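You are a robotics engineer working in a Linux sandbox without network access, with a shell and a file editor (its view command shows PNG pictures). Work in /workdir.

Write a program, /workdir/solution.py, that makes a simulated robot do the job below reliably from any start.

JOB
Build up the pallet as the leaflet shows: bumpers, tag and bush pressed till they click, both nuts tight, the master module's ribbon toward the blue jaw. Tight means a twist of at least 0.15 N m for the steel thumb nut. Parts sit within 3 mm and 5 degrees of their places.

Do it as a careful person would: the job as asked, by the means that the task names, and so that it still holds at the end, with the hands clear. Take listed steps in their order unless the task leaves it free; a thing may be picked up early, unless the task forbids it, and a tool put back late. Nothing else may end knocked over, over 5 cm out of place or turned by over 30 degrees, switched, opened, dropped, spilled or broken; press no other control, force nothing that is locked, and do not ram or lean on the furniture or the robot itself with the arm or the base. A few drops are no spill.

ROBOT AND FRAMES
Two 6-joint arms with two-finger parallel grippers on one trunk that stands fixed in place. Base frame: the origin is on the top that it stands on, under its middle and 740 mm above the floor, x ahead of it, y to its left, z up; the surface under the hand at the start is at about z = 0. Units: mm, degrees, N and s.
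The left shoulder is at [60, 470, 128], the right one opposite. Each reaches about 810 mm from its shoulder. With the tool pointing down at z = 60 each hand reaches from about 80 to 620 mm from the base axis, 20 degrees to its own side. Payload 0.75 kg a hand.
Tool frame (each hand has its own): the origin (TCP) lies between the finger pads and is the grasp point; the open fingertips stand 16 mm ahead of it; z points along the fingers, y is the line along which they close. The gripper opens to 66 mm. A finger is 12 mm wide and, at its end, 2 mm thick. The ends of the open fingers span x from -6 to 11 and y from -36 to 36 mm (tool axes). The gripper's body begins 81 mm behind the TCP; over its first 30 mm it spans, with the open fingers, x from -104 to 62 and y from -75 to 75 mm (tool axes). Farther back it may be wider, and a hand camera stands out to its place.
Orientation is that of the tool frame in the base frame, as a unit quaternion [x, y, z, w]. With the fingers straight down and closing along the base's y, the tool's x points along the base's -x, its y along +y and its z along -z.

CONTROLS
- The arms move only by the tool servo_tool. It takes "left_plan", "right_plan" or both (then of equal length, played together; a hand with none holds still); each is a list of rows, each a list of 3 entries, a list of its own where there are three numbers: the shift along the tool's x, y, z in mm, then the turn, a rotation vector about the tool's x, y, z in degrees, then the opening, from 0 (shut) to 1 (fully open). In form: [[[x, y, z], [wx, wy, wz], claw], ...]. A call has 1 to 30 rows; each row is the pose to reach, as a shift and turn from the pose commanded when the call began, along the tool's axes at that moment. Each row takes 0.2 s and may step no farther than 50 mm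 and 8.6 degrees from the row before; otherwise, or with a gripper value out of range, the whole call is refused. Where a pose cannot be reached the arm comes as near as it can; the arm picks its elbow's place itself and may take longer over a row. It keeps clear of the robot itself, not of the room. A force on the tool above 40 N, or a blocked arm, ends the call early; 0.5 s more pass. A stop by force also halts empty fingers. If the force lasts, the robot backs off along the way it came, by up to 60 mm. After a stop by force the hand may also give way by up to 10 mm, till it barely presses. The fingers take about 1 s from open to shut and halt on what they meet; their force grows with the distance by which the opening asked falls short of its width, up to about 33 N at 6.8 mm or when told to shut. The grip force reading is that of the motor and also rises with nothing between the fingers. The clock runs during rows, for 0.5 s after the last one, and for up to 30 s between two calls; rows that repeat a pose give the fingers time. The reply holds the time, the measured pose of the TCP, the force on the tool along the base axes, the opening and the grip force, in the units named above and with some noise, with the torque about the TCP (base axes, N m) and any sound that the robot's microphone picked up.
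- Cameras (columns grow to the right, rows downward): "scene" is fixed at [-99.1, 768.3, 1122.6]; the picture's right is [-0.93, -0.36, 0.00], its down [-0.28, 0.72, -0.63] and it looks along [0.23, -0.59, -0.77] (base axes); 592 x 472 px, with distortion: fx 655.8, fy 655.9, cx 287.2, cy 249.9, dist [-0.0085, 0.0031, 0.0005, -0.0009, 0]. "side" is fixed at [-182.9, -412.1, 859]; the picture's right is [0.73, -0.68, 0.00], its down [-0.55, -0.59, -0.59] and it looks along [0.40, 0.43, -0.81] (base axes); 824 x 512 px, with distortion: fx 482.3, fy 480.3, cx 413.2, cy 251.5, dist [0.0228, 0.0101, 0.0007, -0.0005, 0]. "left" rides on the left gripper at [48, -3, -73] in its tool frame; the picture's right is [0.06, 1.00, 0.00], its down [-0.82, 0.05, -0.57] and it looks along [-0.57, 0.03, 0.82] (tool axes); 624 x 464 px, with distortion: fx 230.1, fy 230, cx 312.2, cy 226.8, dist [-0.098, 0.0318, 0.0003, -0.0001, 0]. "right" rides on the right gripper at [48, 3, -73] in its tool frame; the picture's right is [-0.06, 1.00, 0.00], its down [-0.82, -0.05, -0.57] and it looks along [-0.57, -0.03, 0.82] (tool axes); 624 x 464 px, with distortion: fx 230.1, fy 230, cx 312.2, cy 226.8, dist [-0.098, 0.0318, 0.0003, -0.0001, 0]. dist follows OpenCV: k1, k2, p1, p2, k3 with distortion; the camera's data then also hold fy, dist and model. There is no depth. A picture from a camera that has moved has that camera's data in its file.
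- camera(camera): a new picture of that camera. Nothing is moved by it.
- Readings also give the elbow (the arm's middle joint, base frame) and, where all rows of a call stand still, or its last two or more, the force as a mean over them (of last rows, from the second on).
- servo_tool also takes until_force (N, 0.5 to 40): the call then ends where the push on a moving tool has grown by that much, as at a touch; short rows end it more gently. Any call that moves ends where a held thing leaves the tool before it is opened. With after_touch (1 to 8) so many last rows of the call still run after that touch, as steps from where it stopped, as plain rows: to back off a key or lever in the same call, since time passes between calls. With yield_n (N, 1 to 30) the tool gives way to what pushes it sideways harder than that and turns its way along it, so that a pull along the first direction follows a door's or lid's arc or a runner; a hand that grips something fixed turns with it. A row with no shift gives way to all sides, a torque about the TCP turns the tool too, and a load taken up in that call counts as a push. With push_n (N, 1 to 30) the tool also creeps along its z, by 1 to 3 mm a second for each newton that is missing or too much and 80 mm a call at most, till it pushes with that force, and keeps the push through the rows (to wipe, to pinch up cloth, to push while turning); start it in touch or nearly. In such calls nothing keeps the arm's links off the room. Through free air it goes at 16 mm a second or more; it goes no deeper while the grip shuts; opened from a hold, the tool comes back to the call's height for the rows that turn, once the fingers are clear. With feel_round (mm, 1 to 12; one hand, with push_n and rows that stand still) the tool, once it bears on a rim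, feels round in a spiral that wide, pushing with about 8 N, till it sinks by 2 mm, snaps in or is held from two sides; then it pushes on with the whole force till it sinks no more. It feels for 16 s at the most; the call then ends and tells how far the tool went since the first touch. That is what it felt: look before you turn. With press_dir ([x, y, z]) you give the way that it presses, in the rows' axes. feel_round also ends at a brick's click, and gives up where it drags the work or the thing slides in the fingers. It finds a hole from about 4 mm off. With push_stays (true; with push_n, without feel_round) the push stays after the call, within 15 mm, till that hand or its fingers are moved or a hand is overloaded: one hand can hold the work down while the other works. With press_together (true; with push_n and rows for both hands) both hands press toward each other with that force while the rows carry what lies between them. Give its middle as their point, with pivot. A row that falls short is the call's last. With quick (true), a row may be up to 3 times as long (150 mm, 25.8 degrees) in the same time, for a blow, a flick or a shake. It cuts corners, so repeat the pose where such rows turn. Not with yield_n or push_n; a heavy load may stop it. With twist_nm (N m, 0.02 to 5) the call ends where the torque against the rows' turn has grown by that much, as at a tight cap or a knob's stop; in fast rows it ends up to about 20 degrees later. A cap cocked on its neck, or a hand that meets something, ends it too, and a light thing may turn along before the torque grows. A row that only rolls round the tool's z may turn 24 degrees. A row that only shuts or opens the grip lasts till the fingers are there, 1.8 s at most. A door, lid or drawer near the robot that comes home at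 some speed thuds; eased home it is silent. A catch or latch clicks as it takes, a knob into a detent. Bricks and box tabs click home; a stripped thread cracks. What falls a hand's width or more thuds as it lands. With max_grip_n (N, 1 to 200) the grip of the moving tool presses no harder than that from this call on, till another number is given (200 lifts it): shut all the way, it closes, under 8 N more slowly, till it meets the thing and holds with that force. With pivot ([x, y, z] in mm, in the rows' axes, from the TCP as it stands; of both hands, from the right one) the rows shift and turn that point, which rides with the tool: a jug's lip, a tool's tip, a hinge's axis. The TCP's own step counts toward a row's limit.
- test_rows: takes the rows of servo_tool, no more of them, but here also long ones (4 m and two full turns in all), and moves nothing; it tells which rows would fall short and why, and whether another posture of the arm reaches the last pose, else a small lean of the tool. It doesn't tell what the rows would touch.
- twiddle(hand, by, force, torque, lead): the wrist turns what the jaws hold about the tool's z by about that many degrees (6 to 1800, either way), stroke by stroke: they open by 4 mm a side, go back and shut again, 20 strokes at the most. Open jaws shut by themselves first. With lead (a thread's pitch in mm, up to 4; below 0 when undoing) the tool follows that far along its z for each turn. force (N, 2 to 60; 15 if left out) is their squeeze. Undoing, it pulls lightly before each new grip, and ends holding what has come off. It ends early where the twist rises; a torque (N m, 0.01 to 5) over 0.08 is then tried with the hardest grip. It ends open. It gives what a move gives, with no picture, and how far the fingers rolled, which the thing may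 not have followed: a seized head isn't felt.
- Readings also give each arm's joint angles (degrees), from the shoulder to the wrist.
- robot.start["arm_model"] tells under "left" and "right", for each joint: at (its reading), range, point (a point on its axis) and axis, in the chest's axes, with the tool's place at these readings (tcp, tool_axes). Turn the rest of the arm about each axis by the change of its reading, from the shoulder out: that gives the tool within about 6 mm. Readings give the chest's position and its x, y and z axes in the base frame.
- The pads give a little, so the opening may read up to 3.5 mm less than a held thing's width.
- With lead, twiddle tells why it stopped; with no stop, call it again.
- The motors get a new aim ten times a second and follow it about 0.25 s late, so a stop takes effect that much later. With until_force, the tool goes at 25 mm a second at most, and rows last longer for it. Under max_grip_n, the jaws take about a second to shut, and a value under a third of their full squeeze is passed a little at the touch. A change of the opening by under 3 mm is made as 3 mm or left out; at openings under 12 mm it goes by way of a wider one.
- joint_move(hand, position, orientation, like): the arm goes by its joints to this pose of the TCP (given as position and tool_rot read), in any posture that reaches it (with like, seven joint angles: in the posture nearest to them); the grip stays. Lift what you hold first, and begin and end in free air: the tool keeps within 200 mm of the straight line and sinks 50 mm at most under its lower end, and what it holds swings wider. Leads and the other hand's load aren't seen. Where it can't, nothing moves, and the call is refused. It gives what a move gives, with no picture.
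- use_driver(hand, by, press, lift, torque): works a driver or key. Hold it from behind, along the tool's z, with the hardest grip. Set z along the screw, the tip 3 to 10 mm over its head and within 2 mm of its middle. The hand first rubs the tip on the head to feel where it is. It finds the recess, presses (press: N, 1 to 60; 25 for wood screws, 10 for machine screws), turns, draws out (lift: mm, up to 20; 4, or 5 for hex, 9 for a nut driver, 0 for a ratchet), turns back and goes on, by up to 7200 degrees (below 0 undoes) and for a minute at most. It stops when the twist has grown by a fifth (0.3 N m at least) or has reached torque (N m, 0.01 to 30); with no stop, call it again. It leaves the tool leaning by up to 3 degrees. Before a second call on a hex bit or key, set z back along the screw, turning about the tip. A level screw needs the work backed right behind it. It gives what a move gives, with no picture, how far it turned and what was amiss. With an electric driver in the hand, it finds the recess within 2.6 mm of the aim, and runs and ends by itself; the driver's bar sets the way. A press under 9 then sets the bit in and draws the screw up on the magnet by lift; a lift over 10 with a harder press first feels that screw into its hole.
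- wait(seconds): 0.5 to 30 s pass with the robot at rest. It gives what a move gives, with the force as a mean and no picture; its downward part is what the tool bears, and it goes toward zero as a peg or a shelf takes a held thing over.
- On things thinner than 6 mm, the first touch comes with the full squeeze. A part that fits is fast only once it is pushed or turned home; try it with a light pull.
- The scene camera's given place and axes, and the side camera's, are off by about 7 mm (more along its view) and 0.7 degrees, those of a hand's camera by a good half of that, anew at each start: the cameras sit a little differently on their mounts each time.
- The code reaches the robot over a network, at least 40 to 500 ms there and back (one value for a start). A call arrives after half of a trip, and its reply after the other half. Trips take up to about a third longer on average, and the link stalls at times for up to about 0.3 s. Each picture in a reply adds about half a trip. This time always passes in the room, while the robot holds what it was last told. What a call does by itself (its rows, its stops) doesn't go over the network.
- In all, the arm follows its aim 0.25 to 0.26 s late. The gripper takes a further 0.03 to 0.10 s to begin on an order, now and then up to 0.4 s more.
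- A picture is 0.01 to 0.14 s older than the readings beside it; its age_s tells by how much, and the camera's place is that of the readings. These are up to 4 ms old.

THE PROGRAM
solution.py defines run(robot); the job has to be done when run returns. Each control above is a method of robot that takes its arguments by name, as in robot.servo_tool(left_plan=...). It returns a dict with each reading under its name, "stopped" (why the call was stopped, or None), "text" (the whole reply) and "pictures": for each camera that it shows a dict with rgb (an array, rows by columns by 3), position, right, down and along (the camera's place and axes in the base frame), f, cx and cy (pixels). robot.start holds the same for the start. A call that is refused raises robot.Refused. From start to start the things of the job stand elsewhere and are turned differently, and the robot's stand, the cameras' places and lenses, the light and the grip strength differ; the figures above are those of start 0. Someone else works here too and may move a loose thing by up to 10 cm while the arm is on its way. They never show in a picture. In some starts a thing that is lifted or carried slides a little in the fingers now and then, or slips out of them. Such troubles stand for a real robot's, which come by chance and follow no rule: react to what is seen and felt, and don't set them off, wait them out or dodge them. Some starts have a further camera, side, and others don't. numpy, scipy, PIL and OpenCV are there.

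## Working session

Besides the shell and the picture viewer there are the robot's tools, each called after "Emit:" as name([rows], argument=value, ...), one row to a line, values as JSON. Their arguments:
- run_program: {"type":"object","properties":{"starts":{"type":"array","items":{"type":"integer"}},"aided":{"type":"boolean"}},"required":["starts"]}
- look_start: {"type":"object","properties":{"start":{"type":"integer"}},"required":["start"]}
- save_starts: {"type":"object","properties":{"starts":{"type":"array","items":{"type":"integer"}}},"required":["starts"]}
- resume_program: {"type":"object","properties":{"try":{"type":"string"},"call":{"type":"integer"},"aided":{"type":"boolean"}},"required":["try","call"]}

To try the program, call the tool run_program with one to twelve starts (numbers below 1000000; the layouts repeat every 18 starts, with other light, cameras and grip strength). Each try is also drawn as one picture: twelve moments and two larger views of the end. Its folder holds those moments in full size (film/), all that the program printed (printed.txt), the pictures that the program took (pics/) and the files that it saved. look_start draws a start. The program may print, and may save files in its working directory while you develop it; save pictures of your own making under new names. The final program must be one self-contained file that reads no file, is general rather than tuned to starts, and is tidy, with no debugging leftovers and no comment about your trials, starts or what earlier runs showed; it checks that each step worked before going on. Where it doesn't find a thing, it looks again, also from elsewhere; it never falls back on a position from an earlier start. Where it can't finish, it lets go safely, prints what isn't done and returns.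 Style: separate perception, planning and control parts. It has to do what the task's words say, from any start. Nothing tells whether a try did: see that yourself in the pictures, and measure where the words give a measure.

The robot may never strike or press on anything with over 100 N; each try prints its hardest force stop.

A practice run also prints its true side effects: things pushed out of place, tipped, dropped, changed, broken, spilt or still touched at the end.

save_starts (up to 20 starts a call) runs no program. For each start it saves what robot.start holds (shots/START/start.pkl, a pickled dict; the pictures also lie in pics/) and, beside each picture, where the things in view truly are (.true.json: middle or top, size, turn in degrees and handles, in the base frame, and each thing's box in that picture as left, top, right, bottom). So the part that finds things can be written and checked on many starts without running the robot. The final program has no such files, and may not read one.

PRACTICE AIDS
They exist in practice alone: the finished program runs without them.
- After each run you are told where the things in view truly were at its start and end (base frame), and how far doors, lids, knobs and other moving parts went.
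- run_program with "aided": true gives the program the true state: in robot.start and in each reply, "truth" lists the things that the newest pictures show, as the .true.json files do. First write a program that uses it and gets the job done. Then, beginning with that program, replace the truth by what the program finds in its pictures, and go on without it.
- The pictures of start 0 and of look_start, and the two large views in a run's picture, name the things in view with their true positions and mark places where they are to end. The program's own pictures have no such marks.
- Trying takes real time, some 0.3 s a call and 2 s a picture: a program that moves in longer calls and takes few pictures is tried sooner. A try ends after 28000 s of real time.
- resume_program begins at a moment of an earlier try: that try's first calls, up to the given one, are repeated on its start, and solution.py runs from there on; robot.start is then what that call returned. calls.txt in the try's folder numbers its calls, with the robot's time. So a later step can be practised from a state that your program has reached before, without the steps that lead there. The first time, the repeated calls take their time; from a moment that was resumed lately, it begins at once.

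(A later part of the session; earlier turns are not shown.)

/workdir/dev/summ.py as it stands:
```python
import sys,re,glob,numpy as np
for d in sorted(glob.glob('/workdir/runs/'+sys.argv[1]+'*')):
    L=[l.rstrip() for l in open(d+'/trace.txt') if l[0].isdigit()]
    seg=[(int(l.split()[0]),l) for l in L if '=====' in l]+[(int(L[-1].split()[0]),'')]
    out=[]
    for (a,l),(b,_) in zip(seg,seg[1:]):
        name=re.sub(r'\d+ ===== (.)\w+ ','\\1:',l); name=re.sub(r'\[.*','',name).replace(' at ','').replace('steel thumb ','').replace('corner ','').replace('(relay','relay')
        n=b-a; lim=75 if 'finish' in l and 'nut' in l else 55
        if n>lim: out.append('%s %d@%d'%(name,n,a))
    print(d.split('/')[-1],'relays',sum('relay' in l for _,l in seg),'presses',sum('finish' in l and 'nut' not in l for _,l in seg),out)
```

Emit:
run_program(starts=[48,58,59,60,61,62,63,64,65,66,67,68], aided=true)

```text
start 48: the program ran to its end; ended at 1248 s after 677 calls; force stops 0; side effects: none; picture: runs/040_start48/film.png
truly, at the start (base frame, mm): switch target middle [312.0, -215.0, 10.0], turned -28.0 degrees; spacer pillar middle [243.0, 369.0, 14.0], turned -85.0 degrees; spacer pillar middle [235.0, -361.0, 14.0], turned -118.0 degrees; nest plate middle [312.0, 305.0, 13.0], turned -85.0 degrees; nest insert middle [364.0, -259.0, 11.0], turned -118.0 degrees; jaw block middle [332.0, -321.0, 15.0], turned -118.0 degrees; master module middle [301.0, -381.0, 18.0], turned 62.0 degrees; lens sleeve middle [254.0, 240.0, 16.0], turned -85.0 degrees; corner bumper middle [179.0, 364.0, 11.0], turned -85.0 degrees; corner bumper middle [178.0, -331.0, 11.0], turned -118.0 degrees; corner bumper middle [183.0, 306.0, 11.0], turned -85.0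 degrees; corner bumper middle [205.0, -280.0, 11.0], turned -118.0 degrees; steel thumb nut middle [248.0, 309.0, 12.0], turned -85.0 degrees; steel thumb nut middle [263.0, -308.0, 12.0], turned -118.0 degrees; data tag middle [189.0, 244.0, 11.0], turned -85.0 degrees; sleeve bush middle [233.0, -225.0, 11.0], turned -118.0 degrees
truly, at the end (base frame, mm): switch target middle [214.0, -25.0, 20.0], turned -90.0 degrees; spacer pillar middle [272.0, 59.0, 24.0], turned -85.0 degrees; spacer pillar middle [273.0, -57.0, 24.0], turned -116.0 degrees; nest plate middle [273.0, 1.0, 42.0], turned -89.0 degrees; nest insert middle [273.0, 13.0, 49.0], turned -89.0 degrees; jaw block middle [273.0, -19.0, 52.0], turned -89.0 degrees; master module middle [273.0, 13.0, 66.0], turned -89.0 degrees; lens sleeve middle [330.0, 1.0, 29.0], turned -85.0 degrees; corner bumper middle [206.0, 66.0, 21.0], turned 109.0 degrees; corner bumper middle [339.0, -65.0, 21.0], turned 168.0 degrees; corner bumper middle [338.0, 67.0, 21.0], turned -85.0 degrees; corner bumper middle [207.0, -66.0, 21.0], turned -102.0 degrees; steel thumb nut middle [272.0, 59.0, 49.0], turned -109.0 degrees; steel thumb nut middle [273.0, -57.0, 49.0], turned -134.0 degrees; data tag middle [214.0, 26.0, 21.0], turned -85.0 degrees; sleeve bush middle [330.0, 1.0, 21.0], turned -118.0 degrees
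Trying again: the master module isn't where it was seen
The pallet is built up.

start 58: the program ran to its end; ended at 1112 s after 743 calls; force stops 0; side effects: none; picture: runs/040_start58/film.png
truly, at the start (base frame, mm): switch target middle [256.0, -320.0, 10.0], turned 8.0 degrees; spacer pillar middle [211.0, 241.0, 14.0], turned -102.0 degrees; spacer pillar middle [280.0, -483.0, 14.0], turned -82.0 degrees; nest plate middle [258.0, 159.0, 13.0], turned -102.0 degrees; nest insert middle [324.0, -325.0, 11.0], turned -82.0 degrees; jaw block middle [334.0, -394.0, 15.0], turned -82.0 degrees; master module middle [344.0, -460.0, 18.0], turned 98.0 degrees; lens sleeve middle [184.0, 114.0, 16.0], turned -102.0 degrees; corner bumper middle [148.0, 255.0, 11.0], turned -102.0 degrees; corner bumper middle [215.0, -492.0, 11.0], turned -82.0 degrees; corner bumper middle [135.0, 198.0, 11.0], turned -102.0 degrees; corner bumper middle [207.0, -435.0, 11.0], turned -82.0 degrees; steel thumb nut middle [198.0, 183.0, 12.0], turned -102.0 degrees; steel thumb nut middle [271.0, -424.0, 12.0], turned -82.0 degrees; data tag middle [122.0, 138.0, 11.0], turned -102.0 degrees; sleeve bush middle [198.0, -374.0, 11.0], turned -82.0 degrees
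truly, at the end (base frame, mm): switch target middle [215.0, -129.0, 20.0], turned 91.0 degrees; spacer pillar middle [272.0, -44.0, 24.0], turned -101.0 degrees; spacer pillar middle [273.0, -160.0, 24.0], turned -79.0 degrees; nest plate middle [273.0, -102.0, 42.0], turned -89.0 degrees; nest insert middle [273.0, -90.0, 49.0], turned -89.0 degrees; jaw block middle [274.0, -121.0, 52.0], turned -89.0 degrees; master module middle [273.0, -90.0, 66.0], turned -89.0 degrees; lens sleeve middle [331.0, -101.0, 29.0], turned -115.0 degrees; corner bumper middle [206.0, -37.0, 21.0], turned -118.0 degrees; corner bumper middle [339.0, -167.0, 21.0], turned -73.0 degrees; corner bumper middle [207.0, -169.0, 21.0], turned 169.0 degrees; corner bumper middle [338.0, -35.0, 21.0], turned -53.0 degrees; steel thumb nut middle [272.0, -44.0, 49.0], turned -123.0 degrees; steel thumb nut middle [273.0, -160.0, 49.0], turned -100.0 degrees; data tag middle [214.0, -77.0, 21.0], turned -102.0 degrees; sleeve bush middle [331.0, -102.0, 21.0], turned -97.0 degrees
Trying again: the corner bumper isn't where it was seen
The pallet is built up.

start 59: the program ran to its end; ended at 1010 s after 712 calls; force stops 0; side effects: none; picture: runs/040_start59/film.png
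truly, at the start (base frame, mm): switch target middle [260.0, -208.0, 10.0], turned 23.0 degrees; spacer pillar middle [267.0, 385.0, 14.0], turned -92.0 degrees; spacer pillar middle [324.0, -360.0, 14.0], turned -67.0 degrees; nest plate middle [327.0, 312.0, 13.0], turned -92.0 degrees; nest insert middle [328.0, -196.0, 11.0], turned -67.0 degrees; jaw block middle [355.0, -261.0, 15.0], turned -67.0 degrees; master module middle [381.0, -322.0, 18.0], turned 113.0 degrees; lens sleeve middle [262.0, 255.0, 16.0], turned -92.0 degrees; corner bumper middle [202.0, 387.0, 11.0], turned -92.0 degrees; corner bumper middle [264.0, -386.0, 11.0], turned -67.0 degrees; corner bumper middle [200.0, 329.0, 11.0], turned -92.0 degrees; corner bumper middle [242.0, -332.0, 11.0], turned -67.0 degrees; steel thumb nut middle [265.0, 325.0, 12.0], turned -92.0 degrees; steel thumb nut middle [301.0, -305.0, 12.0], turned -67.0 degrees; data tag middle [197.0, 267.0, 11.0], turned -92.0 degrees; sleeve bush middle [218.0, -275.0, 11.0], turned -67.0 degrees
truly, at the end (base frame, mm): switch target middle [214.0, -24.0, 20.0], turned 90.0 degrees; spacer pillar middle [271.0, 60.0, 24.0], turned -92.0 degrees; spacer pillar middle [272.0, -56.0, 24.0], turned -67.0 degrees; nest plate middle [271.0, 3.0, 42.0], turned -90.0 degrees; nest insert middle [271.0, 15.0, 49.0], turned -89.0 degrees; jaw block middle [271.0, -16.0, 52.0], turned -89.0 degrees; master module middle [272.0, 14.0, 66.0], turned -89.0 degrees; lens sleeve middle [329.0, 2.0, 29.0], turned -92.0 degrees; corner bumper middle [205.0, 68.0, 21.0], turned 58.0 degrees; corner bumper middle [205.0, -64.0, 21.0], turned -60.0 degrees; corner bumper middle [337.0, 68.0, 21.0], turned -76.0 degrees; corner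 bumper middle [337.0, -64.0, 21.0], turned -66.0 degrees; steel thumb nut middle [271.0, 60.0, 49.0], turned -118.0 degrees; steel thumb nut middle [271.0, -56.0, 49.0], turned -90.0 degrees; data tag middle [213.0, 28.0, 21.0], turned -107.0 degrees; sleeve bush middle [329.0, 2.0, 21.0], turned -70.0 degrees
Trying again: the corner bumper isn't where it was seen
The pallet is built up.

start 60: the program ran to its end; ended at 1204 s after 810 calls; force stops 0; side effects: none; picture: runs/040_start60/film.png
truly, at the start (base frame, mm): switch target middle [244.0, -126.0, 10.0], turned 25.0 degrees; spacer pillar middle [267.0, 460.0, 14.0], turned -90.0 degrees; spacer pillar middle [313.0, -276.0, 14.0], turned -65.0 degrees; nest plate middle [331.0, 390.0, 13.0], turned -90.0 degrees; nest insert middle [311.0, -112.0, 11.0], turned -65.0 degrees; jaw block middle [341.0, -176.0, 15.0], turned -65.0 degrees; master module middle [368.0, -236.0, 18.0], turned 115.0 degrees; lens sleeve middle [268.0, 330.0, 16.0], turned -90.0 degrees; corner bumper middle [202.0, 459.0, 11.0], turned -90.0 degrees; corner bumper middle [254.0, -303.0, 11.0], turned -65.0 degrees; corner bumper middle [203.0, 401.0, 11.0], turned -90.0 degrees; corner bumper middle [230.0, -251.0, 11.0], turned -65.0 degrees; steel thumb nut middle [268.0, 400.0, 12.0], turned -90.0 degrees; steel thumb nut middle [288.0, -222.0, 12.0], turned -65.0 degrees; data tag middle [203.0, 339.0, 11.0], turned -90.0 degrees; sleeve bush middle [204.0, -194.0, 11.0], turned -65.0 degrees
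truly, at the end (base frame, mm): switch target middle [215.0, 76.0, 20.0], turned 90.0 degrees; spacer pillar middle [272.0, 160.0, 24.0], turned -89.0 degrees; spacer pillar middle [273.0, 44.0, 24.0], turned -64.0 degrees; nest plate middle [273.0, 103.0, 42.0], turned -90.0 degrees; nest insert middle [273.0, 115.0, 49.0], turned -90.0 degrees; jaw block middle [274.0, 83.0, 52.0], turned -90.0 degrees; master module middle [273.0, 114.0, 66.0], turned -90.0 degrees; lens sleeve middle [331.0, 103.0, 29.0], turned -98.0 degrees; corner bumper middle [338.0, 169.0, 21.0], turned -30.0 degrees; corner bumper middle [208.0, 35.0, 21.0], turned -94.0 degrees; corner bumper middle [340.0, 37.0, 21.0], turned -90.0 degrees; corner bumper middle [206.0, 167.0, 21.0], turned 56.0 degrees; steel thumb nut middle [272.0, 160.0, 49.0], turned -102.0 degrees; steel thumb nut middle [273.0, 44.0, 49.0], turned -86.0 degrees; data tag middle [215.0, 127.0, 21.0], turned -150.0 degrees; sleeve bush middle [331.0, 103.0, 21.0], turned 22.0 degrees
The pallet is built up.

start 61: the program ran to its end; ended at 1239 s after 744 calls; force stops 0; side effects: none; picture: runs/040_start61/film.png
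truly, at the start (base frame, mm): switch target middle [243.0, -143.0, 10.0], turned -3.0 degrees; spacer pillar middle [311.0, 384.0, 14.0], turned -90.0 degrees; spacer pillar middle [235.0, -308.0, 14.0], turned -93.0 degrees; nest plate middle [374.0, 314.0, 13.0], turned -90.0 degrees; nest insert middle [309.0, -161.0, 11.0], turned -93.0 degrees; jaw block middle [306.0, -231.0, 15.0], turned -93.0 degrees; master module middle [303.0, -298.0, 18.0], turned 87.0 degrees; lens sleeve middle [311.0, 254.0, 16.0], turned -90.0 degrees; corner bumper middle [246.0, 384.0, 11.0], turned -90.0 degrees; corner bumper middle [170.0, -304.0, 11.0], turned -93.0 degrees; corner bumper middle [246.0, 326.0, 11.0], turned -90.0 degrees; corner bumper middle [173.0, -246.0, 11.0], turned -93.0 degrees; steel thumb nut middle [311.0, 324.0, 12.0], turned -90.0 degrees; steel thumb nut middle [238.0, -248.0, 12.0], turned -93.0 degrees; data tag middle [246.0, 264.0, 11.0], turned -90.0 degrees; sleeve bush middle [176.0, -184.0, 11.0], turned -93.0 degrees
truly, at the end (base frame, mm): switch target middle [213.0, 27.0, 20.0], turned -89.0 degrees; spacer pillar middle [270.0, 111.0, 24.0], turned -88.0 degrees; spacer pillar middle [272.0, -4.0, 24.0], turned -90.0 degrees; nest plate middle [271.0, 53.0, 42.0], turned -89.0 degrees; nest insert middle [271.0, 65.0, 49.0], turned -89.0 degrees; jaw block middle [272.0, 35.0, 52.0], turned -89.0 degrees; master module middle [271.0, 65.0, 66.0], turned -89.0 degrees; lens sleeve middle [329.0, 55.0, 29.0], turned -89.0 degrees; corner bumper middle [336.0, 121.0, 21.0], turned -89.0 degrees; corner bumper middle [338.0, -11.0, 21.0], turned -123.0 degrees; corner bumper middle [206.0, -14.0, 21.0], turned -89.0 degrees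; corner bumper middle [204.0, 118.0, 21.0], turned -152.0 degrees; steel thumb nut middle [270.0, 112.0, 49.0], turned -111.0 degrees; steel thumb nut middle [272.0, -4.0, 49.0], turned -123.0 degrees; data tag middle [212.0, 79.0, 21.0], turned -104.0 degrees; sleeve bush middle [329.0, 55.0, 21.0], turned -74.0 degrees
The pallet is built up.

start 62: the program ran to its end; ended at 1575 s after 824 calls; force stops 0; side effects: none; picture: runs/040_start62/film.png
truly, at the start (base frame, mm): switch target middle [195.0, -124.0, 10.0], turned 23.0 degrees; spacer pillar middle [268.0, 474.0, 14.0], turned -91.0 degrees; spacer pillar middle [260.0, -275.0, 14.0], turned -67.0 degrees; nest plate middle [330.0, 403.0, 13.0], turned -91.0 degrees; nest insert middle [262.0, -111.0, 11.0], turned -67.0 degrees; jaw block middle [290.0, -175.0, 15.0], turned -67.0 degrees; master module middle [316.0, -237.0, 18.0], turned 113.0 degrees; lens sleeve middle [266.0, 344.0, 16.0], turned -91.0 degrees; corner bumper middle [203.0, 475.0, 11.0], turned -91.0 degrees; corner bumper middle [200.0, -301.0, 11.0], turned -67.0 degrees; corner bumper middle [202.0, 417.0, 11.0], turned -91.0 degrees; corner bumper middle [177.0, -248.0, 11.0], turned -67.0 degrees; steel thumb nut middle [267.0, 414.0, 12.0], turned -91.0 degrees; steel thumb nut middle [236.0, -220.0, 12.0], turned -67.0 degrees; data tag middle [201.0, 355.0, 11.0], turned -91.0 degrees; sleeve bush middle [153.0, -191.0, 11.0], turned -67.0 degrees
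truly, at the end (base frame, mm): switch target middle [214.0, 77.0, 20.0], turned 88.0 degrees; spacer pillar middle [275.0, 158.0, 24.0], turned -94.0 degrees; spacer pillar middle [270.0, 42.0, 24.0], turned -68.0 degrees; nest plate middle [273.0, 99.0, 42.0], turned -92.0 degrees; nest insert middle [274.0, 111.0, 49.0], turned 88.0 degrees; jaw block middle [273.0, 80.0, 52.0], turned -92.0 degrees; master module middle [274.0, 111.0, 66.0], turned -92.0 degrees; lens sleeve middle [331.0, 98.0, 29.0], turned -93.0 degrees; corner bumper middle [336.0, 31.0, 21.0], turned -139.0 degrees; corner bumper middle [205.0, 36.0, 21.0], turned -38.0 degrees; corner bumper middle [341.0, 163.0, 21.0], turned -18.0 degrees; corner bumper middle [210.0, 168.0, 21.0], turned 35.0 degrees; steel thumb nut middle [275.0, 158.0, 49.0], turned -117.0 degrees; steel thumb nut middle [271.0, 42.0, 49.0], turned -99.0 degrees; data tag middle [216.0, 128.0, 21.0], turned 68.0 degrees; sleeve bush middle [331.0, 98.0, 21.0], turned -135.0 degrees
Trying again: the data tag isn't where it was seen
The pallet is built up.

start 63: the program ran to its end; ended at 1101 s after 695 calls; force stops 0; side effects: none; picture: runs/040_start63/film.png
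truly, at the start (base frame, mm): switch target middle [279.0, -217.0, 10.0], turned 2.0 degrees; spacer pillar middle [298.0, 333.0, 14.0], turned -110.0 degrees; spacer pillar middle [285.0, -381.0, 14.0], turned -88.0 degrees; nest plate middle [333.0, 246.0, 13.0], turned -110.0 degrees; nest insert middle [347.0, -229.0, 11.0], turned -88.0 degrees; jaw block middle [349.0, -299.0, 15.0], turned -88.0 degrees; master module middle [351.0, -366.0, 18.0], turned 92.0 degrees; lens sleeve middle [253.0, 211.0, 16.0], turned -110.0 degrees; corner bumper middle [236.0, 355.0, 11.0], turned -110.0 degrees; corner bumper middle [220.0, -384.0, 11.0], turned -88.0 degrees; corner bumper middle [217.0, 301.0, 11.0], turned -110.0 degrees; corner bumper middle [218.0, -326.0, 11.0], turned -88.0 degrees; steel thumb nut middle [277.0, 277.0, 12.0], turned -110.0 degrees; steel thumb nut middle [283.0, -321.0, 12.0], turned -88.0 degrees; data tag middle [195.0, 243.0, 11.0], turned -110.0 degrees; sleeve bush middle [216.0, -264.0, 11.0], turned -88.0 degrees
truly, at the end (base frame, mm): switch target middle [218.0, -26.0, 20.0], turned 92.0 degrees; spacer pillar middle [274.0, 59.0, 24.0], turned -107.0 degrees; spacer pillar middle [277.0, -56.0, 24.0], turned -86.0 degrees; nest plate middle [275.0, 1.0, 42.0], turned -89.0 degrees; nest insert middle [275.0, 14.0, 49.0], turned -89.0 degrees; jaw block middle [275.0, -18.0, 52.0], turned -89.0 degrees; master module middle [275.0, 14.0, 66.0], turned -89.0 degrees; lens sleeve middle [333.0, 3.0, 29.0], turned -108.0 degrees; corner bumper middle [339.0, 69.0, 21.0], turned -108.0 degrees; corner bumper middle [343.0, -63.0, 21.0], turned -131.0 degrees; corner bumper middle [207.0, 66.0, 21.0], turned -124.0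 degrees; corner bumper middle [211.0, -66.0, 21.0], turned -56.0 degrees; steel thumb nut middle [274.0, 59.0, 49.0], turned -129.0 degrees; steel thumb nut middle [277.0, -57.0, 49.0], turned -110.0 degrees; data tag middle [216.0, 26.0, 21.0], turned -108.0 degrees; sleeve bush middle [333.0, 3.0, 21.0], turned -87.0 degrees
Trying again: the corner bumper at (-66, -66) doesn't click
The pallet is built up.

start 64: the program ran to its end; ended at 1228 s after 763 calls; force stops 0; side effects: none; picture: runs/040_start64/film.png
truly, at the start (base frame, mm): switch target middle [271.0, -140.0, 10.0], turned -11.0 degrees; spacer pillar middle [278.0, 423.0, 14.0], turned -97.0 degrees; spacer pillar middle [238.0, -302.0, 14.0], turned -101.0 degrees; nest plate middle [332.0, 346.0, 13.0], turned -97.0 degrees; nest insert middle [333.0, -168.0, 11.0], turned -101.0 degrees; jaw block middle [320.0, -237.0, 15.0], turned -101.0 degrees; master module middle [306.0, -302.0, 18.0], turned 79.0 degrees; lens sleeve middle [262.0, 294.0, 16.0], turned -97.0 degrees; corner bumper middle [214.0, 431.0, 11.0], turned -97.0 degrees; corner bumper middle [174.0, -289.0, 11.0], turned -101.0 degrees; corner bumper middle [207.0, 373.0, 11.0], turned -97.0 degrees; corner bumper middle [186.0, -232.0, 11.0], turned -101.0 degrees; steel thumb nut middle [271.0, 363.0, 12.0], turned -97.0 degrees; steel thumb nut middle [250.0, -243.0, 12.0], turned -101.0 degrees; data tag middle [199.0, 312.0, 11.0], turned -97.0 degrees; sleeve bush middle [198.0, -171.0, 11.0], turned -101.0 degrees
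truly, at the end (base frame, mm): switch target middle [165.0, 27.0, 20.0], turned -90.0 degrees; spacer pillar middle [222.0, -4.0, 24.0], turned -97.0 degrees; spacer pillar middle [222.0, 111.0, 24.0], turned -117.0 degrees; nest plate middle [222.0, 54.0, 42.0], turned -89.0 degrees; nest insert middle [222.0, 65.0, 49.0], turned -89.0 degrees; jaw block middle [223.0, 35.0, 52.0], turned -89.0 degrees; master module middle [221.0, 66.0, 66.0], turned -90.0 degrees; lens sleeve middle [280.0, 53.0, 29.0], turned -97.0 degrees; corner bumper middle [156.0, 119.0, 21.0], turned 38.0 degrees; corner bumper middle [156.0, -13.0, 21.0], turned -132.0 degrees; corner bumper middle [288.0, 119.0, 21.0], turned -54.0 degrees; corner bumper middle [288.0, -13.0, 21.0], turned -102.0 degrees; steel thumb nut middle [222.0, 111.0, 49.0], turned -124.0 degrees; steel thumb nut middle [222.0, -5.0, 49.0], turned -114.0 degrees; data tag middle [164.0, 79.0, 21.0], turned -111.0 degrees; sleeve bush middle [280.0, 53.0, 21.0], turned -102.0 degrees
Trying again: the steel thumb nut isn't where it was seen
Trying again: the steel thumb nut doesn't lie right in the fingers
The pallet is built up.

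start 65: the program ran to its end; ended at 1269 s after 858 calls; force stops 0; side effects: none; picture: runs/040_start65/film.png
truly, at the start (base frame, mm): switch target middle [259.0, -93.0, 10.0], turned 17.0 degrees; spacer pillar middle [328.0, 468.0, 14.0], turned -95.0 degrees; spacer pillar middle [307.0, -251.0, 14.0], turned -73.0 degrees; nest plate middle [385.0, 393.0, 13.0], turned -95.0 degrees; nest insert middle [328.0, -88.0, 11.0], turned -73.0 degrees; jaw block middle [348.0, -155.0, 15.0], turned -73.0 degrees; master module middle [368.0, -219.0, 18.0], turned 107.0 degrees; lens sleeve middle [317.0, 338.0, 16.0], turned -95.0 degrees; corner bumper middle [263.0, 473.0, 11.0], turned -95.0 degrees; corner bumper middle [245.0, -270.0, 11.0], turned -73.0 degrees; corner bumper middle [258.0, 415.0, 11.0], turned -95.0 degrees; corner bumper middle [228.0, -214.0, 11.0], turned -73.0 degrees; steel thumb nut middle [323.0, 408.0, 12.0], turned -95.0 degrees; steel thumb nut middle [290.0, -193.0, 12.0], turned -73.0 degrees; data tag middle [253.0, 354.0, 11.0], turned -95.0 degrees; sleeve bush middle [210.0, -155.0, 11.0], turned -73.0 degrees
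truly, at the end (base frame, mm): switch target middle [210.0, 80.0, 20.0], turned 88.0 degrees; spacer pillar middle [270.0, 162.0, 24.0], turned -97.0 degrees; spacer pillar middle [267.0, 47.0, 24.0], turned -75.0 degrees; nest plate middle [269.0, 104.0, 42.0], turned -91.0 degrees; nest insert middle [269.0, 116.0, 49.0], turned 89.0 degrees; jaw block middle [269.0, 85.0, 52.0], turned -91.0 degrees; master module middle [269.0, 116.0, 66.0], turned -91.0 degrees; lens sleeve middle [327.0, 104.0, 29.0], turned -96.0 degrees; corner bumper middle [204.0, 172.0, 21.0], turned -97.0 degrees; corner bumper middle [336.0, 170.0, 21.0], turned 35.0 degrees; corner bumper middle [333.0, 38.0, 21.0], turned -95.0 degrees; corner bumper middle [201.0, 40.0, 21.0], turned -45.0 degrees; steel thumb nut middle [269.0, 163.0, 49.0], turned -127.0 degrees; steel thumb nut middle [268.0, 47.0, 49.0], turned -94.0 degrees; data tag middle [211.0, 132.0, 21.0], turned -127.0 degrees; sleeve bush middle [326.0, 104.0, 21.0], turned 14.0 degrees
Trying again: the sleeve bush slipped out of the fingers
The pallet is built up.

start 66: the program ran to its end; ended at 1116 s after 692 calls; force stops 0; side effects: none; picture: runs/040_start66/film.png
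truly, at the start (base frame, mm): switch target middle [312.0, -215.0, 10.0], turned -28.0 degrees; spacer pillar middle [243.0, 369.0, 14.0], turned -85.0 degrees; spacer pillar middle [235.0, -361.0, 14.0], turned -118.0 degrees; nest plate middle [312.0, 305.0, 13.0], turned -85.0 degrees; nest insert middle [364.0, -259.0, 11.0], turned -118.0 degrees; jaw block middle [332.0, -321.0, 15.0], turned -118.0 degrees; master module middle [301.0, -381.0, 18.0], turned 62.0 degrees; lens sleeve middle [254.0, 240.0, 16.0], turned -85.0 degrees; corner bumper middle [178.0, -331.0, 11.0], turned -118.0 degrees; corner bumper middle [183.0, 306.0, 11.0], turned -85.0 degrees; corner bumper middle [205.0, -280.0, 11.0], turned -118.0 degrees; steel thumb nut middle [248.0, 309.0, 12.0], turned -85.0 degrees; steel thumb nut middle [263.0, -308.0, 12.0], turned -118.0 degrees; data tag middle [189.0, 244.0, 11.0], turned -85.0 degrees; sleeve bush middle [233.0, -225.0, 11.0], turned -118.0 degrees; carrier plate middle [275.0, 0.0, 25.0], turned -90.0 degrees
truly, at the end (base frame, mm): switch target middle [211.0, -28.0, 20.0], turned -91.0 degrees; spacer pillar middle [272.0, 55.0, 24.0], turned -85.0 degrees; spacer pillar middle [269.0, -61.0, 24.0], turned -118.0 degrees; nest plate middle [270.0, -3.0, 42.0], turned -91.0 degrees; nest insert middle [271.0, 9.0, 49.0], turned 89.0 degrees; jaw block middle [271.0, -22.0, 52.0], turned -91.0 degrees; master module middle [271.0, 8.0, 66.0], turned -91.0 degrees; lens sleeve middle [328.0, -5.0, 29.0], turned -86.0 degrees; corner bumper middle [205.0, 64.0, 21.0], turned 108.0 degrees; corner bumper middle [335.0, -71.0, 21.0], turned 167.0 degrees; corner bumper middle [337.0, 61.0, 21.0], turned -87.0 degrees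; corner bumper middle [203.0, -68.0, 21.0], turned -104.0 degrees; steel thumb nut middle [271.0, 55.0, 49.0], turned -80.0 degrees; steel thumb nut middle [269.0, -61.0, 49.0], turned -137.0 degrees; data tag middle [213.0, 24.0, 21.0], turned -87.0 degrees; sleeve bush middle [328.0, -5.0, 21.0], turned -119.0 degrees
Trying again: the steel thumb nut isn't where it was seen
The pallet is built up.

start 67: the program ran to its end; ended at 1264 s after 762 calls; force stops 0; side effects: none; picture: runs/040_start67/film.png
truly, at the start (base frame, mm): switch target middle [154.0, -146.0, 10.0], turned 0.0 degrees; spacer pillar middle [240.0, 345.0, 14.0], turned -77.0 degrees; spacer pillar middle [154.0, -311.0, 14.0], turned -90.0 degrees; nest plate middle [317.0, 291.0, 13.0], turned -77.0 degrees; nest insert middle [221.0, -160.0, 11.0], turned -90.0 degrees; jaw block middle [221.0, -230.0, 15.0], turned -90.0 degrees; master module middle [221.0, -297.0, 18.0], turned 90.0 degrees; lens sleeve middle [269.0, 219.0, 16.0], turned -77.0 degrees; corner bumper middle [177.0, 331.0, 11.0], turned -77.0 degrees; corner bumper middle [89.0, -311.0, 11.0], turned -90.0 degrees; corner bumper middle [189.0, 275.0, 11.0], turned -77.0 degrees; corner bumper middle [89.0, -253.0, 11.0], turned -90.0 degrees; steel thumb nut middle [253.0, 287.0, 12.0], turned -77.0 degrees; steel thumb nut middle [154.0, -251.0, 12.0], turned -90.0 degrees; data tag middle [203.0, 214.0, 11.0], turned -77.0 degrees; sleeve bush middle [89.0, -191.0, 11.0], turned -90.0 degrees
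truly, at the end (base frame, mm): switch target middle [162.0, -27.0, 20.0], turned -92.0 degrees; spacer pillar middle [219.0, -61.0, 24.0], turned 177.0 degrees; nest plate middle [221.0, -2.0, 42.0], turned -92.0 degrees; nest insert middle [221.0, 9.0, 49.0], turned -92.0 degrees; jaw block middle [220.0, -21.0, 52.0], turned -92.0 degrees; master module middle [222.0, 9.0, 66.0], turned -92.0 degrees; lens sleeve middle [279.0, -5.0, 29.0], turned -79.0 degrees; corner bumper middle [284.0, -71.0, 21.0], turned -35.0 degrees; corner bumper middle [157.0, 66.0, 21.0], turned -51.0 degrees; corner bumper middle [289.0, 61.0, 21.0], turned -80.0 degrees; corner bumper middle [152.0, -66.0, 21.0], turned -13.0 degrees; steel thumb nut middle [223.0, 55.0, 49.0], turned -103.0 degrees; steel thumb nut middle [219.0, -61.0, 49.0], turned -113.0 degrees; data tag middle [164.0, 25.0, 21.0], turned -95.0 degrees; sleeve bush middle [279.0, -5.0, 21.0], turned -94.0 degrees; white kit tray middle [263.0, 264.0, 4.0], turned -77.0 degrees
Trying again: the corner bumper isn't where it was seen
The pallet is built up.

start 68: the program ran to its end; ended at 1243 s after 782 calls; force stops 0; side effects: none; picture: runs/040_start68/film.png
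truly, at the start (base frame, mm): switch target middle [255.0, -123.0, 10.0], turned -31.0 degrees; spacer pillar middle [277.0, 466.0, 14.0], turned -97.0 degrees; spacer pillar middle [171.0, -265.0, 14.0], turned -121.0 degrees; nest plate middle [330.0, 389.0, 13.0], turned -97.0 degrees; nest insert middle [305.0, -170.0, 11.0], turned -121.0 degrees; jaw block middle [269.0, -230.0, 15.0], turned -121.0 degrees; master module middle [235.0, -288.0, 18.0], turned 59.0 degrees; lens sleeve middle [260.0, 337.0, 16.0], turned -97.0 degrees; corner bumper middle [212.0, 474.0, 11.0], turned -97.0 degrees; corner bumper middle [115.0, -232.0, 11.0], turned -121.0 degrees; corner bumper middle [205.0, 417.0, 11.0], turned -97.0 degrees; corner bumper middle [145.0, -182.0, 11.0], turned -121.0 degrees; steel thumb nut middle [269.0, 406.0, 12.0], turned -97.0 degrees; steel thumb nut middle [202.0, -213.0, 12.0], turned -121.0 degrees; data tag middle [197.0, 355.0, 11.0], turned -97.0 degrees; sleeve bush middle [176.0, -129.0, 11.0], turned -121.0 degrees
truly, at the end (base frame, mm): switch target middle [214.0, 78.0, 20.0], turned -90.0 degrees; spacer pillar middle [273.0, 161.0, 24.0], turned -110.0 degrees; spacer pillar middle [272.0, 45.0, 24.0], turned -121.0 degrees; nest plate middle [273.0, 103.0, 42.0], turned -90.0 degrees; nest insert middle [274.0, 114.0, 49.0], turned 89.0 degrees; jaw block middle [273.0, 83.0, 52.0], turned 90.0 degrees; master module middle [274.0, 114.0, 66.0], turned -91.0 degrees; lens sleeve middle [331.0, 102.0, 29.0], turned -99.0 degrees; corner bumper middle [339.0, 169.0, 21.0], turned -53.0 degrees; corner bumper middle [207.0, 170.0, 21.0], turned -31.0 degrees; corner bumper middle [338.0, 37.0, 21.0], turned -113.0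 degrees; corner bumper middle [206.0, 38.0, 21.0], turned -101.0 degrees; steel thumb nut middle [273.0, 161.0, 49.0], turned -125.0 degrees; steel thumb nut middle [272.0, 45.0, 49.0], turned -149.0 degrees; data tag middle [215.0, 130.0, 21.0], turned 142.0 degrees; sleeve bush middle [331.0, 103.0, 21.0], turned -106.0 degrees
Trying again: the switch target isn't where it was seen
The pallet is built up.
```

```bash
cd /workdir; python3 dev/summ.py 040 | cut -c1-260; for r in 63 64 65; do echo "--- $r"; grep -v "found $\|twist\|centre" runs/040_start$r/trace.txt | grep -B14 -A12 "doesn't click\|lie right\|slipped" | cut -c1-200; done
```

```text
040_start48 relays 0 presses 1 []
040_start58 relays 3 presses 1 ['r:finish nut(-58, 0) 76@535']
040_start59 relays 0 presses 3 []
040_start60 relays 5 presses 2 []
040_start61 relays 3 presses 2 []
040_start62 relays 5 presses 1 ['l:finish nut(58, 0) 79@558']
040_start63 relays 0 presses 3 []
040_start64 relays 1 presses 1 []
040_start65 relays 6 presses 1 ['r:switch target(26, -58)  58@183', 'l:finish nut(58, 0) 79@583']
040_start66 relays 0 presses 2 []
040_start67 relays 1 presses 2 ['r:finish nut(58, 0) 77@460', 'l:finish nut(-58, 0) 79@563']
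040_start68 relays 5 presses 1 []
--- 63
124 STATE
124 ===== left finish corner bumper at (-66, -66)
127   low [-0.9 -1.2 14.7 -0.2] 0.00 10.03 
128   low [1.4 0.6 11.1 0.1] -0.29 8.88 
129   low [1.3 1.0 9.7 0.3] 0.55 7.58 
130   low [1.1 0.8 9.5 0.2] 2.51 7.39 
131   low [1.1 0.7 9.4 0.2] 2.07 9.06 
132   low [0.7 0.4 8.8 0.2] 3.56 10.44 
133   low [0.7 0.0 8.7 0.2] 6.95 11.46 
134   press [0.6 -0.5 0.4] 14.35 None
135   press [0.6 -0.5 0.3] 20.26 None
136   press [0.6 -0.5 0.2] 26.40 None
137   press [0.6 -0.6 0.1] 29.58 None
138 pushed [0.7 -0.8 -0.0] 35.72 None
139 PRINT Trying again: the corner bumper at (-66, -66) doesn't click
139 STATE
139 ===== left finish corner bumper at (-66, -66)
143   low [0.3 -1.9 14.4 0.1] 0.00 -26.28 
144   low [-0.2 1.1 10.5 0.2] -1.32 -27.63 
145   low [-0.2 0.4 9.5 0.2] 1.87 -26.12 
146   low [0.1 -0.1 9.4 0.2] 6.60 -24.21 
147   press [0.1 -0.1 1.2] 12.41 None
148   press [0.2 -0.1 1.1] 17.00 None
149   press [0.2 0.2 0.1] 22.70 snap
149 pushed [0.2 0.2 0.1] 25.24 snap
151 at seat ((0.91 59 [0.1 0.1 0.3 0.4 0.2 0.0]) (0.92 76 [0.1 0.2 0.4 0.4 0.1 0.0]))
151 TRUTH [0.7 -3.1] (14.00 28.00) 0 -126.00
--- 64
412 ===== left steel thumb nut at (58, 0) [277.3 380.0 5.4] 13.41
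414 again steel thumb nut 0.26 81 [-5.3 -5.0 -3.3 0.1 0.2 0.0]
414 PRINT Trying again: the steel thumb nut isn't where it was seen
414 STATE
422 identify [268.0 367.9 3.0] 0.56 -0.00 (83 84 81) (0.56 0.53 0.52) 19.43
422   bores 0.37
422 STATE
422 ===== right steel thumb nut at (58, 0) [252.9 -238.9 0.2] 13.74
425 again steel thumb nut 0.58 82 [-0.0 -2.1 1.1 -0.4 -0.1 -0.0]
427 again steel thumb nut 0.52 116 [0.3 -0.1 1.2 0.0 0.1 -0.0]
428   low [-0.2 0.4 2.8 0.1] 0.00 5.74 
429   low [0.3 0.4 0.2 -0.1] -1.24 5.66 
430 closed 24.80 [-0.3 0.6 -0.2 -0.2 -0.4 0.2]
433 held (0.22 0.23) 120 [1.7 -0.4 1.2 0.5 -0.1 -0.0]
433 PRINT Trying again: the steel thumb nut doesn't lie right in the fingers
433 STATE
436 held (0.31 0.52) 99 [-0.0 -0.1 -9.0 -0.3 4.1 0.0]
437   low [-2.5 -1.0 5.6 0.2] 0.00 2.03 
438   low [-0.1 -1.0 3.4 -0.2] -0.81 2.41 
439   low [1.2 0.9 1.8 -0.3] 0.02 3.27 
440   low [1.1 1.7 0.5 -0.2] 0.70 4.34 
441   low [0.9 2.1 -0.6 -0.1] -0.38 4.31 
441   low [0.9 2.1 17.4 -0.1] -0.38 4.31 
442   low [1.4 1.7 16.8 0.2] 8.46 6.16 
445 ===== right steel thumb nut at (58, 0) [254.7 -239.4 4.3] 11.46
447 again steel thumb nut 0.63 81 [0.1 -0.4 -2.2 0.2 -0.9 -0.0]
449 again steel thumb nut 0.42 115 [0.3 0.6 1.5 0.4 -2.0 -0.0]
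--- 65
264   low [-0.0 -0.4 1.0 -0.0] 8.06 7.36 
264   low [-0.0 -0.4 6.9 -0.0] 8.06 7.36 
265   low [-0.3 -0.1 5.9 -0.0] 14.54 10.27 (snap)
265 seated ta tag [-0.3 -0.1 -0.1]
269 at seat ((0.87 124 [0.0 0.2 0.7 0.1 0.0 0.0]) (0.86 125 [0.1 0.4 1.1 0.5 -0.1 0.0]))
269 TRUTH [-1.6 0.9] (14.00 27.00) 0 -126.00
269 STATE
269 ===== right (relay [158.0 56.0]) [208.8 -155.6 2.8] 18.82
275 again sleeve bush 0.80 59 [-0.9 -0.2 -0.9 -0.0 0.1 -0.0]
277 again sleeve bush 0.74 88 [-0.3 -0.2 0.3 0.0 0.7 -0.0]
278   low [0.0 1.1 2.3 -0.1] 0.00 7.76 
279   low [-0.3 0.3 0.1 -0.1] -0.07 8.03 
280 closed 20.40 [0.9 0.3 0.2 0.2 0.1 0.1]
281 REPLY servo_tool {'stopped': 'stopped in row 4 (right hand): the held thing left the tool; the commanded pose is now the measured one'}
281 PRINT Trying again: the sleeve bush slipped out of the fingers
281 STATE
284 found ((e bush 0.89))
284 STATE
284 ===== right (relay [158.0 56.0]) [208.8 -157.6 1.1] 19.18
287 again sleeve bush 0.77 64 [-0.7 -0.3 0.6 0.1 0.7 -0.0]
289 again sleeve bush 0.74 89 [-0.5 -0.4 0.3 -0.1 0.9 -0.0]
290   low [0.5 -1.2 2.9 0.0] 0.00 -1.77 
291   low [-1.2 -0.1 -0.9 0.1] -0.02 -3.15 
292 closed 20.20 [-2.0 -1.2 0.8 0.1 -0.2 -0.2]
297 held (0.84 0.85) 77 [-2.7 -0.0 1.3 0.4 2.8 0.0]
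298   low [-0.3 -0.7 6.1 -0.1] 0.00 -10.92 
299   low [-0.5 -0.4 4.4 -0.1] 0.64 -10.10 
```

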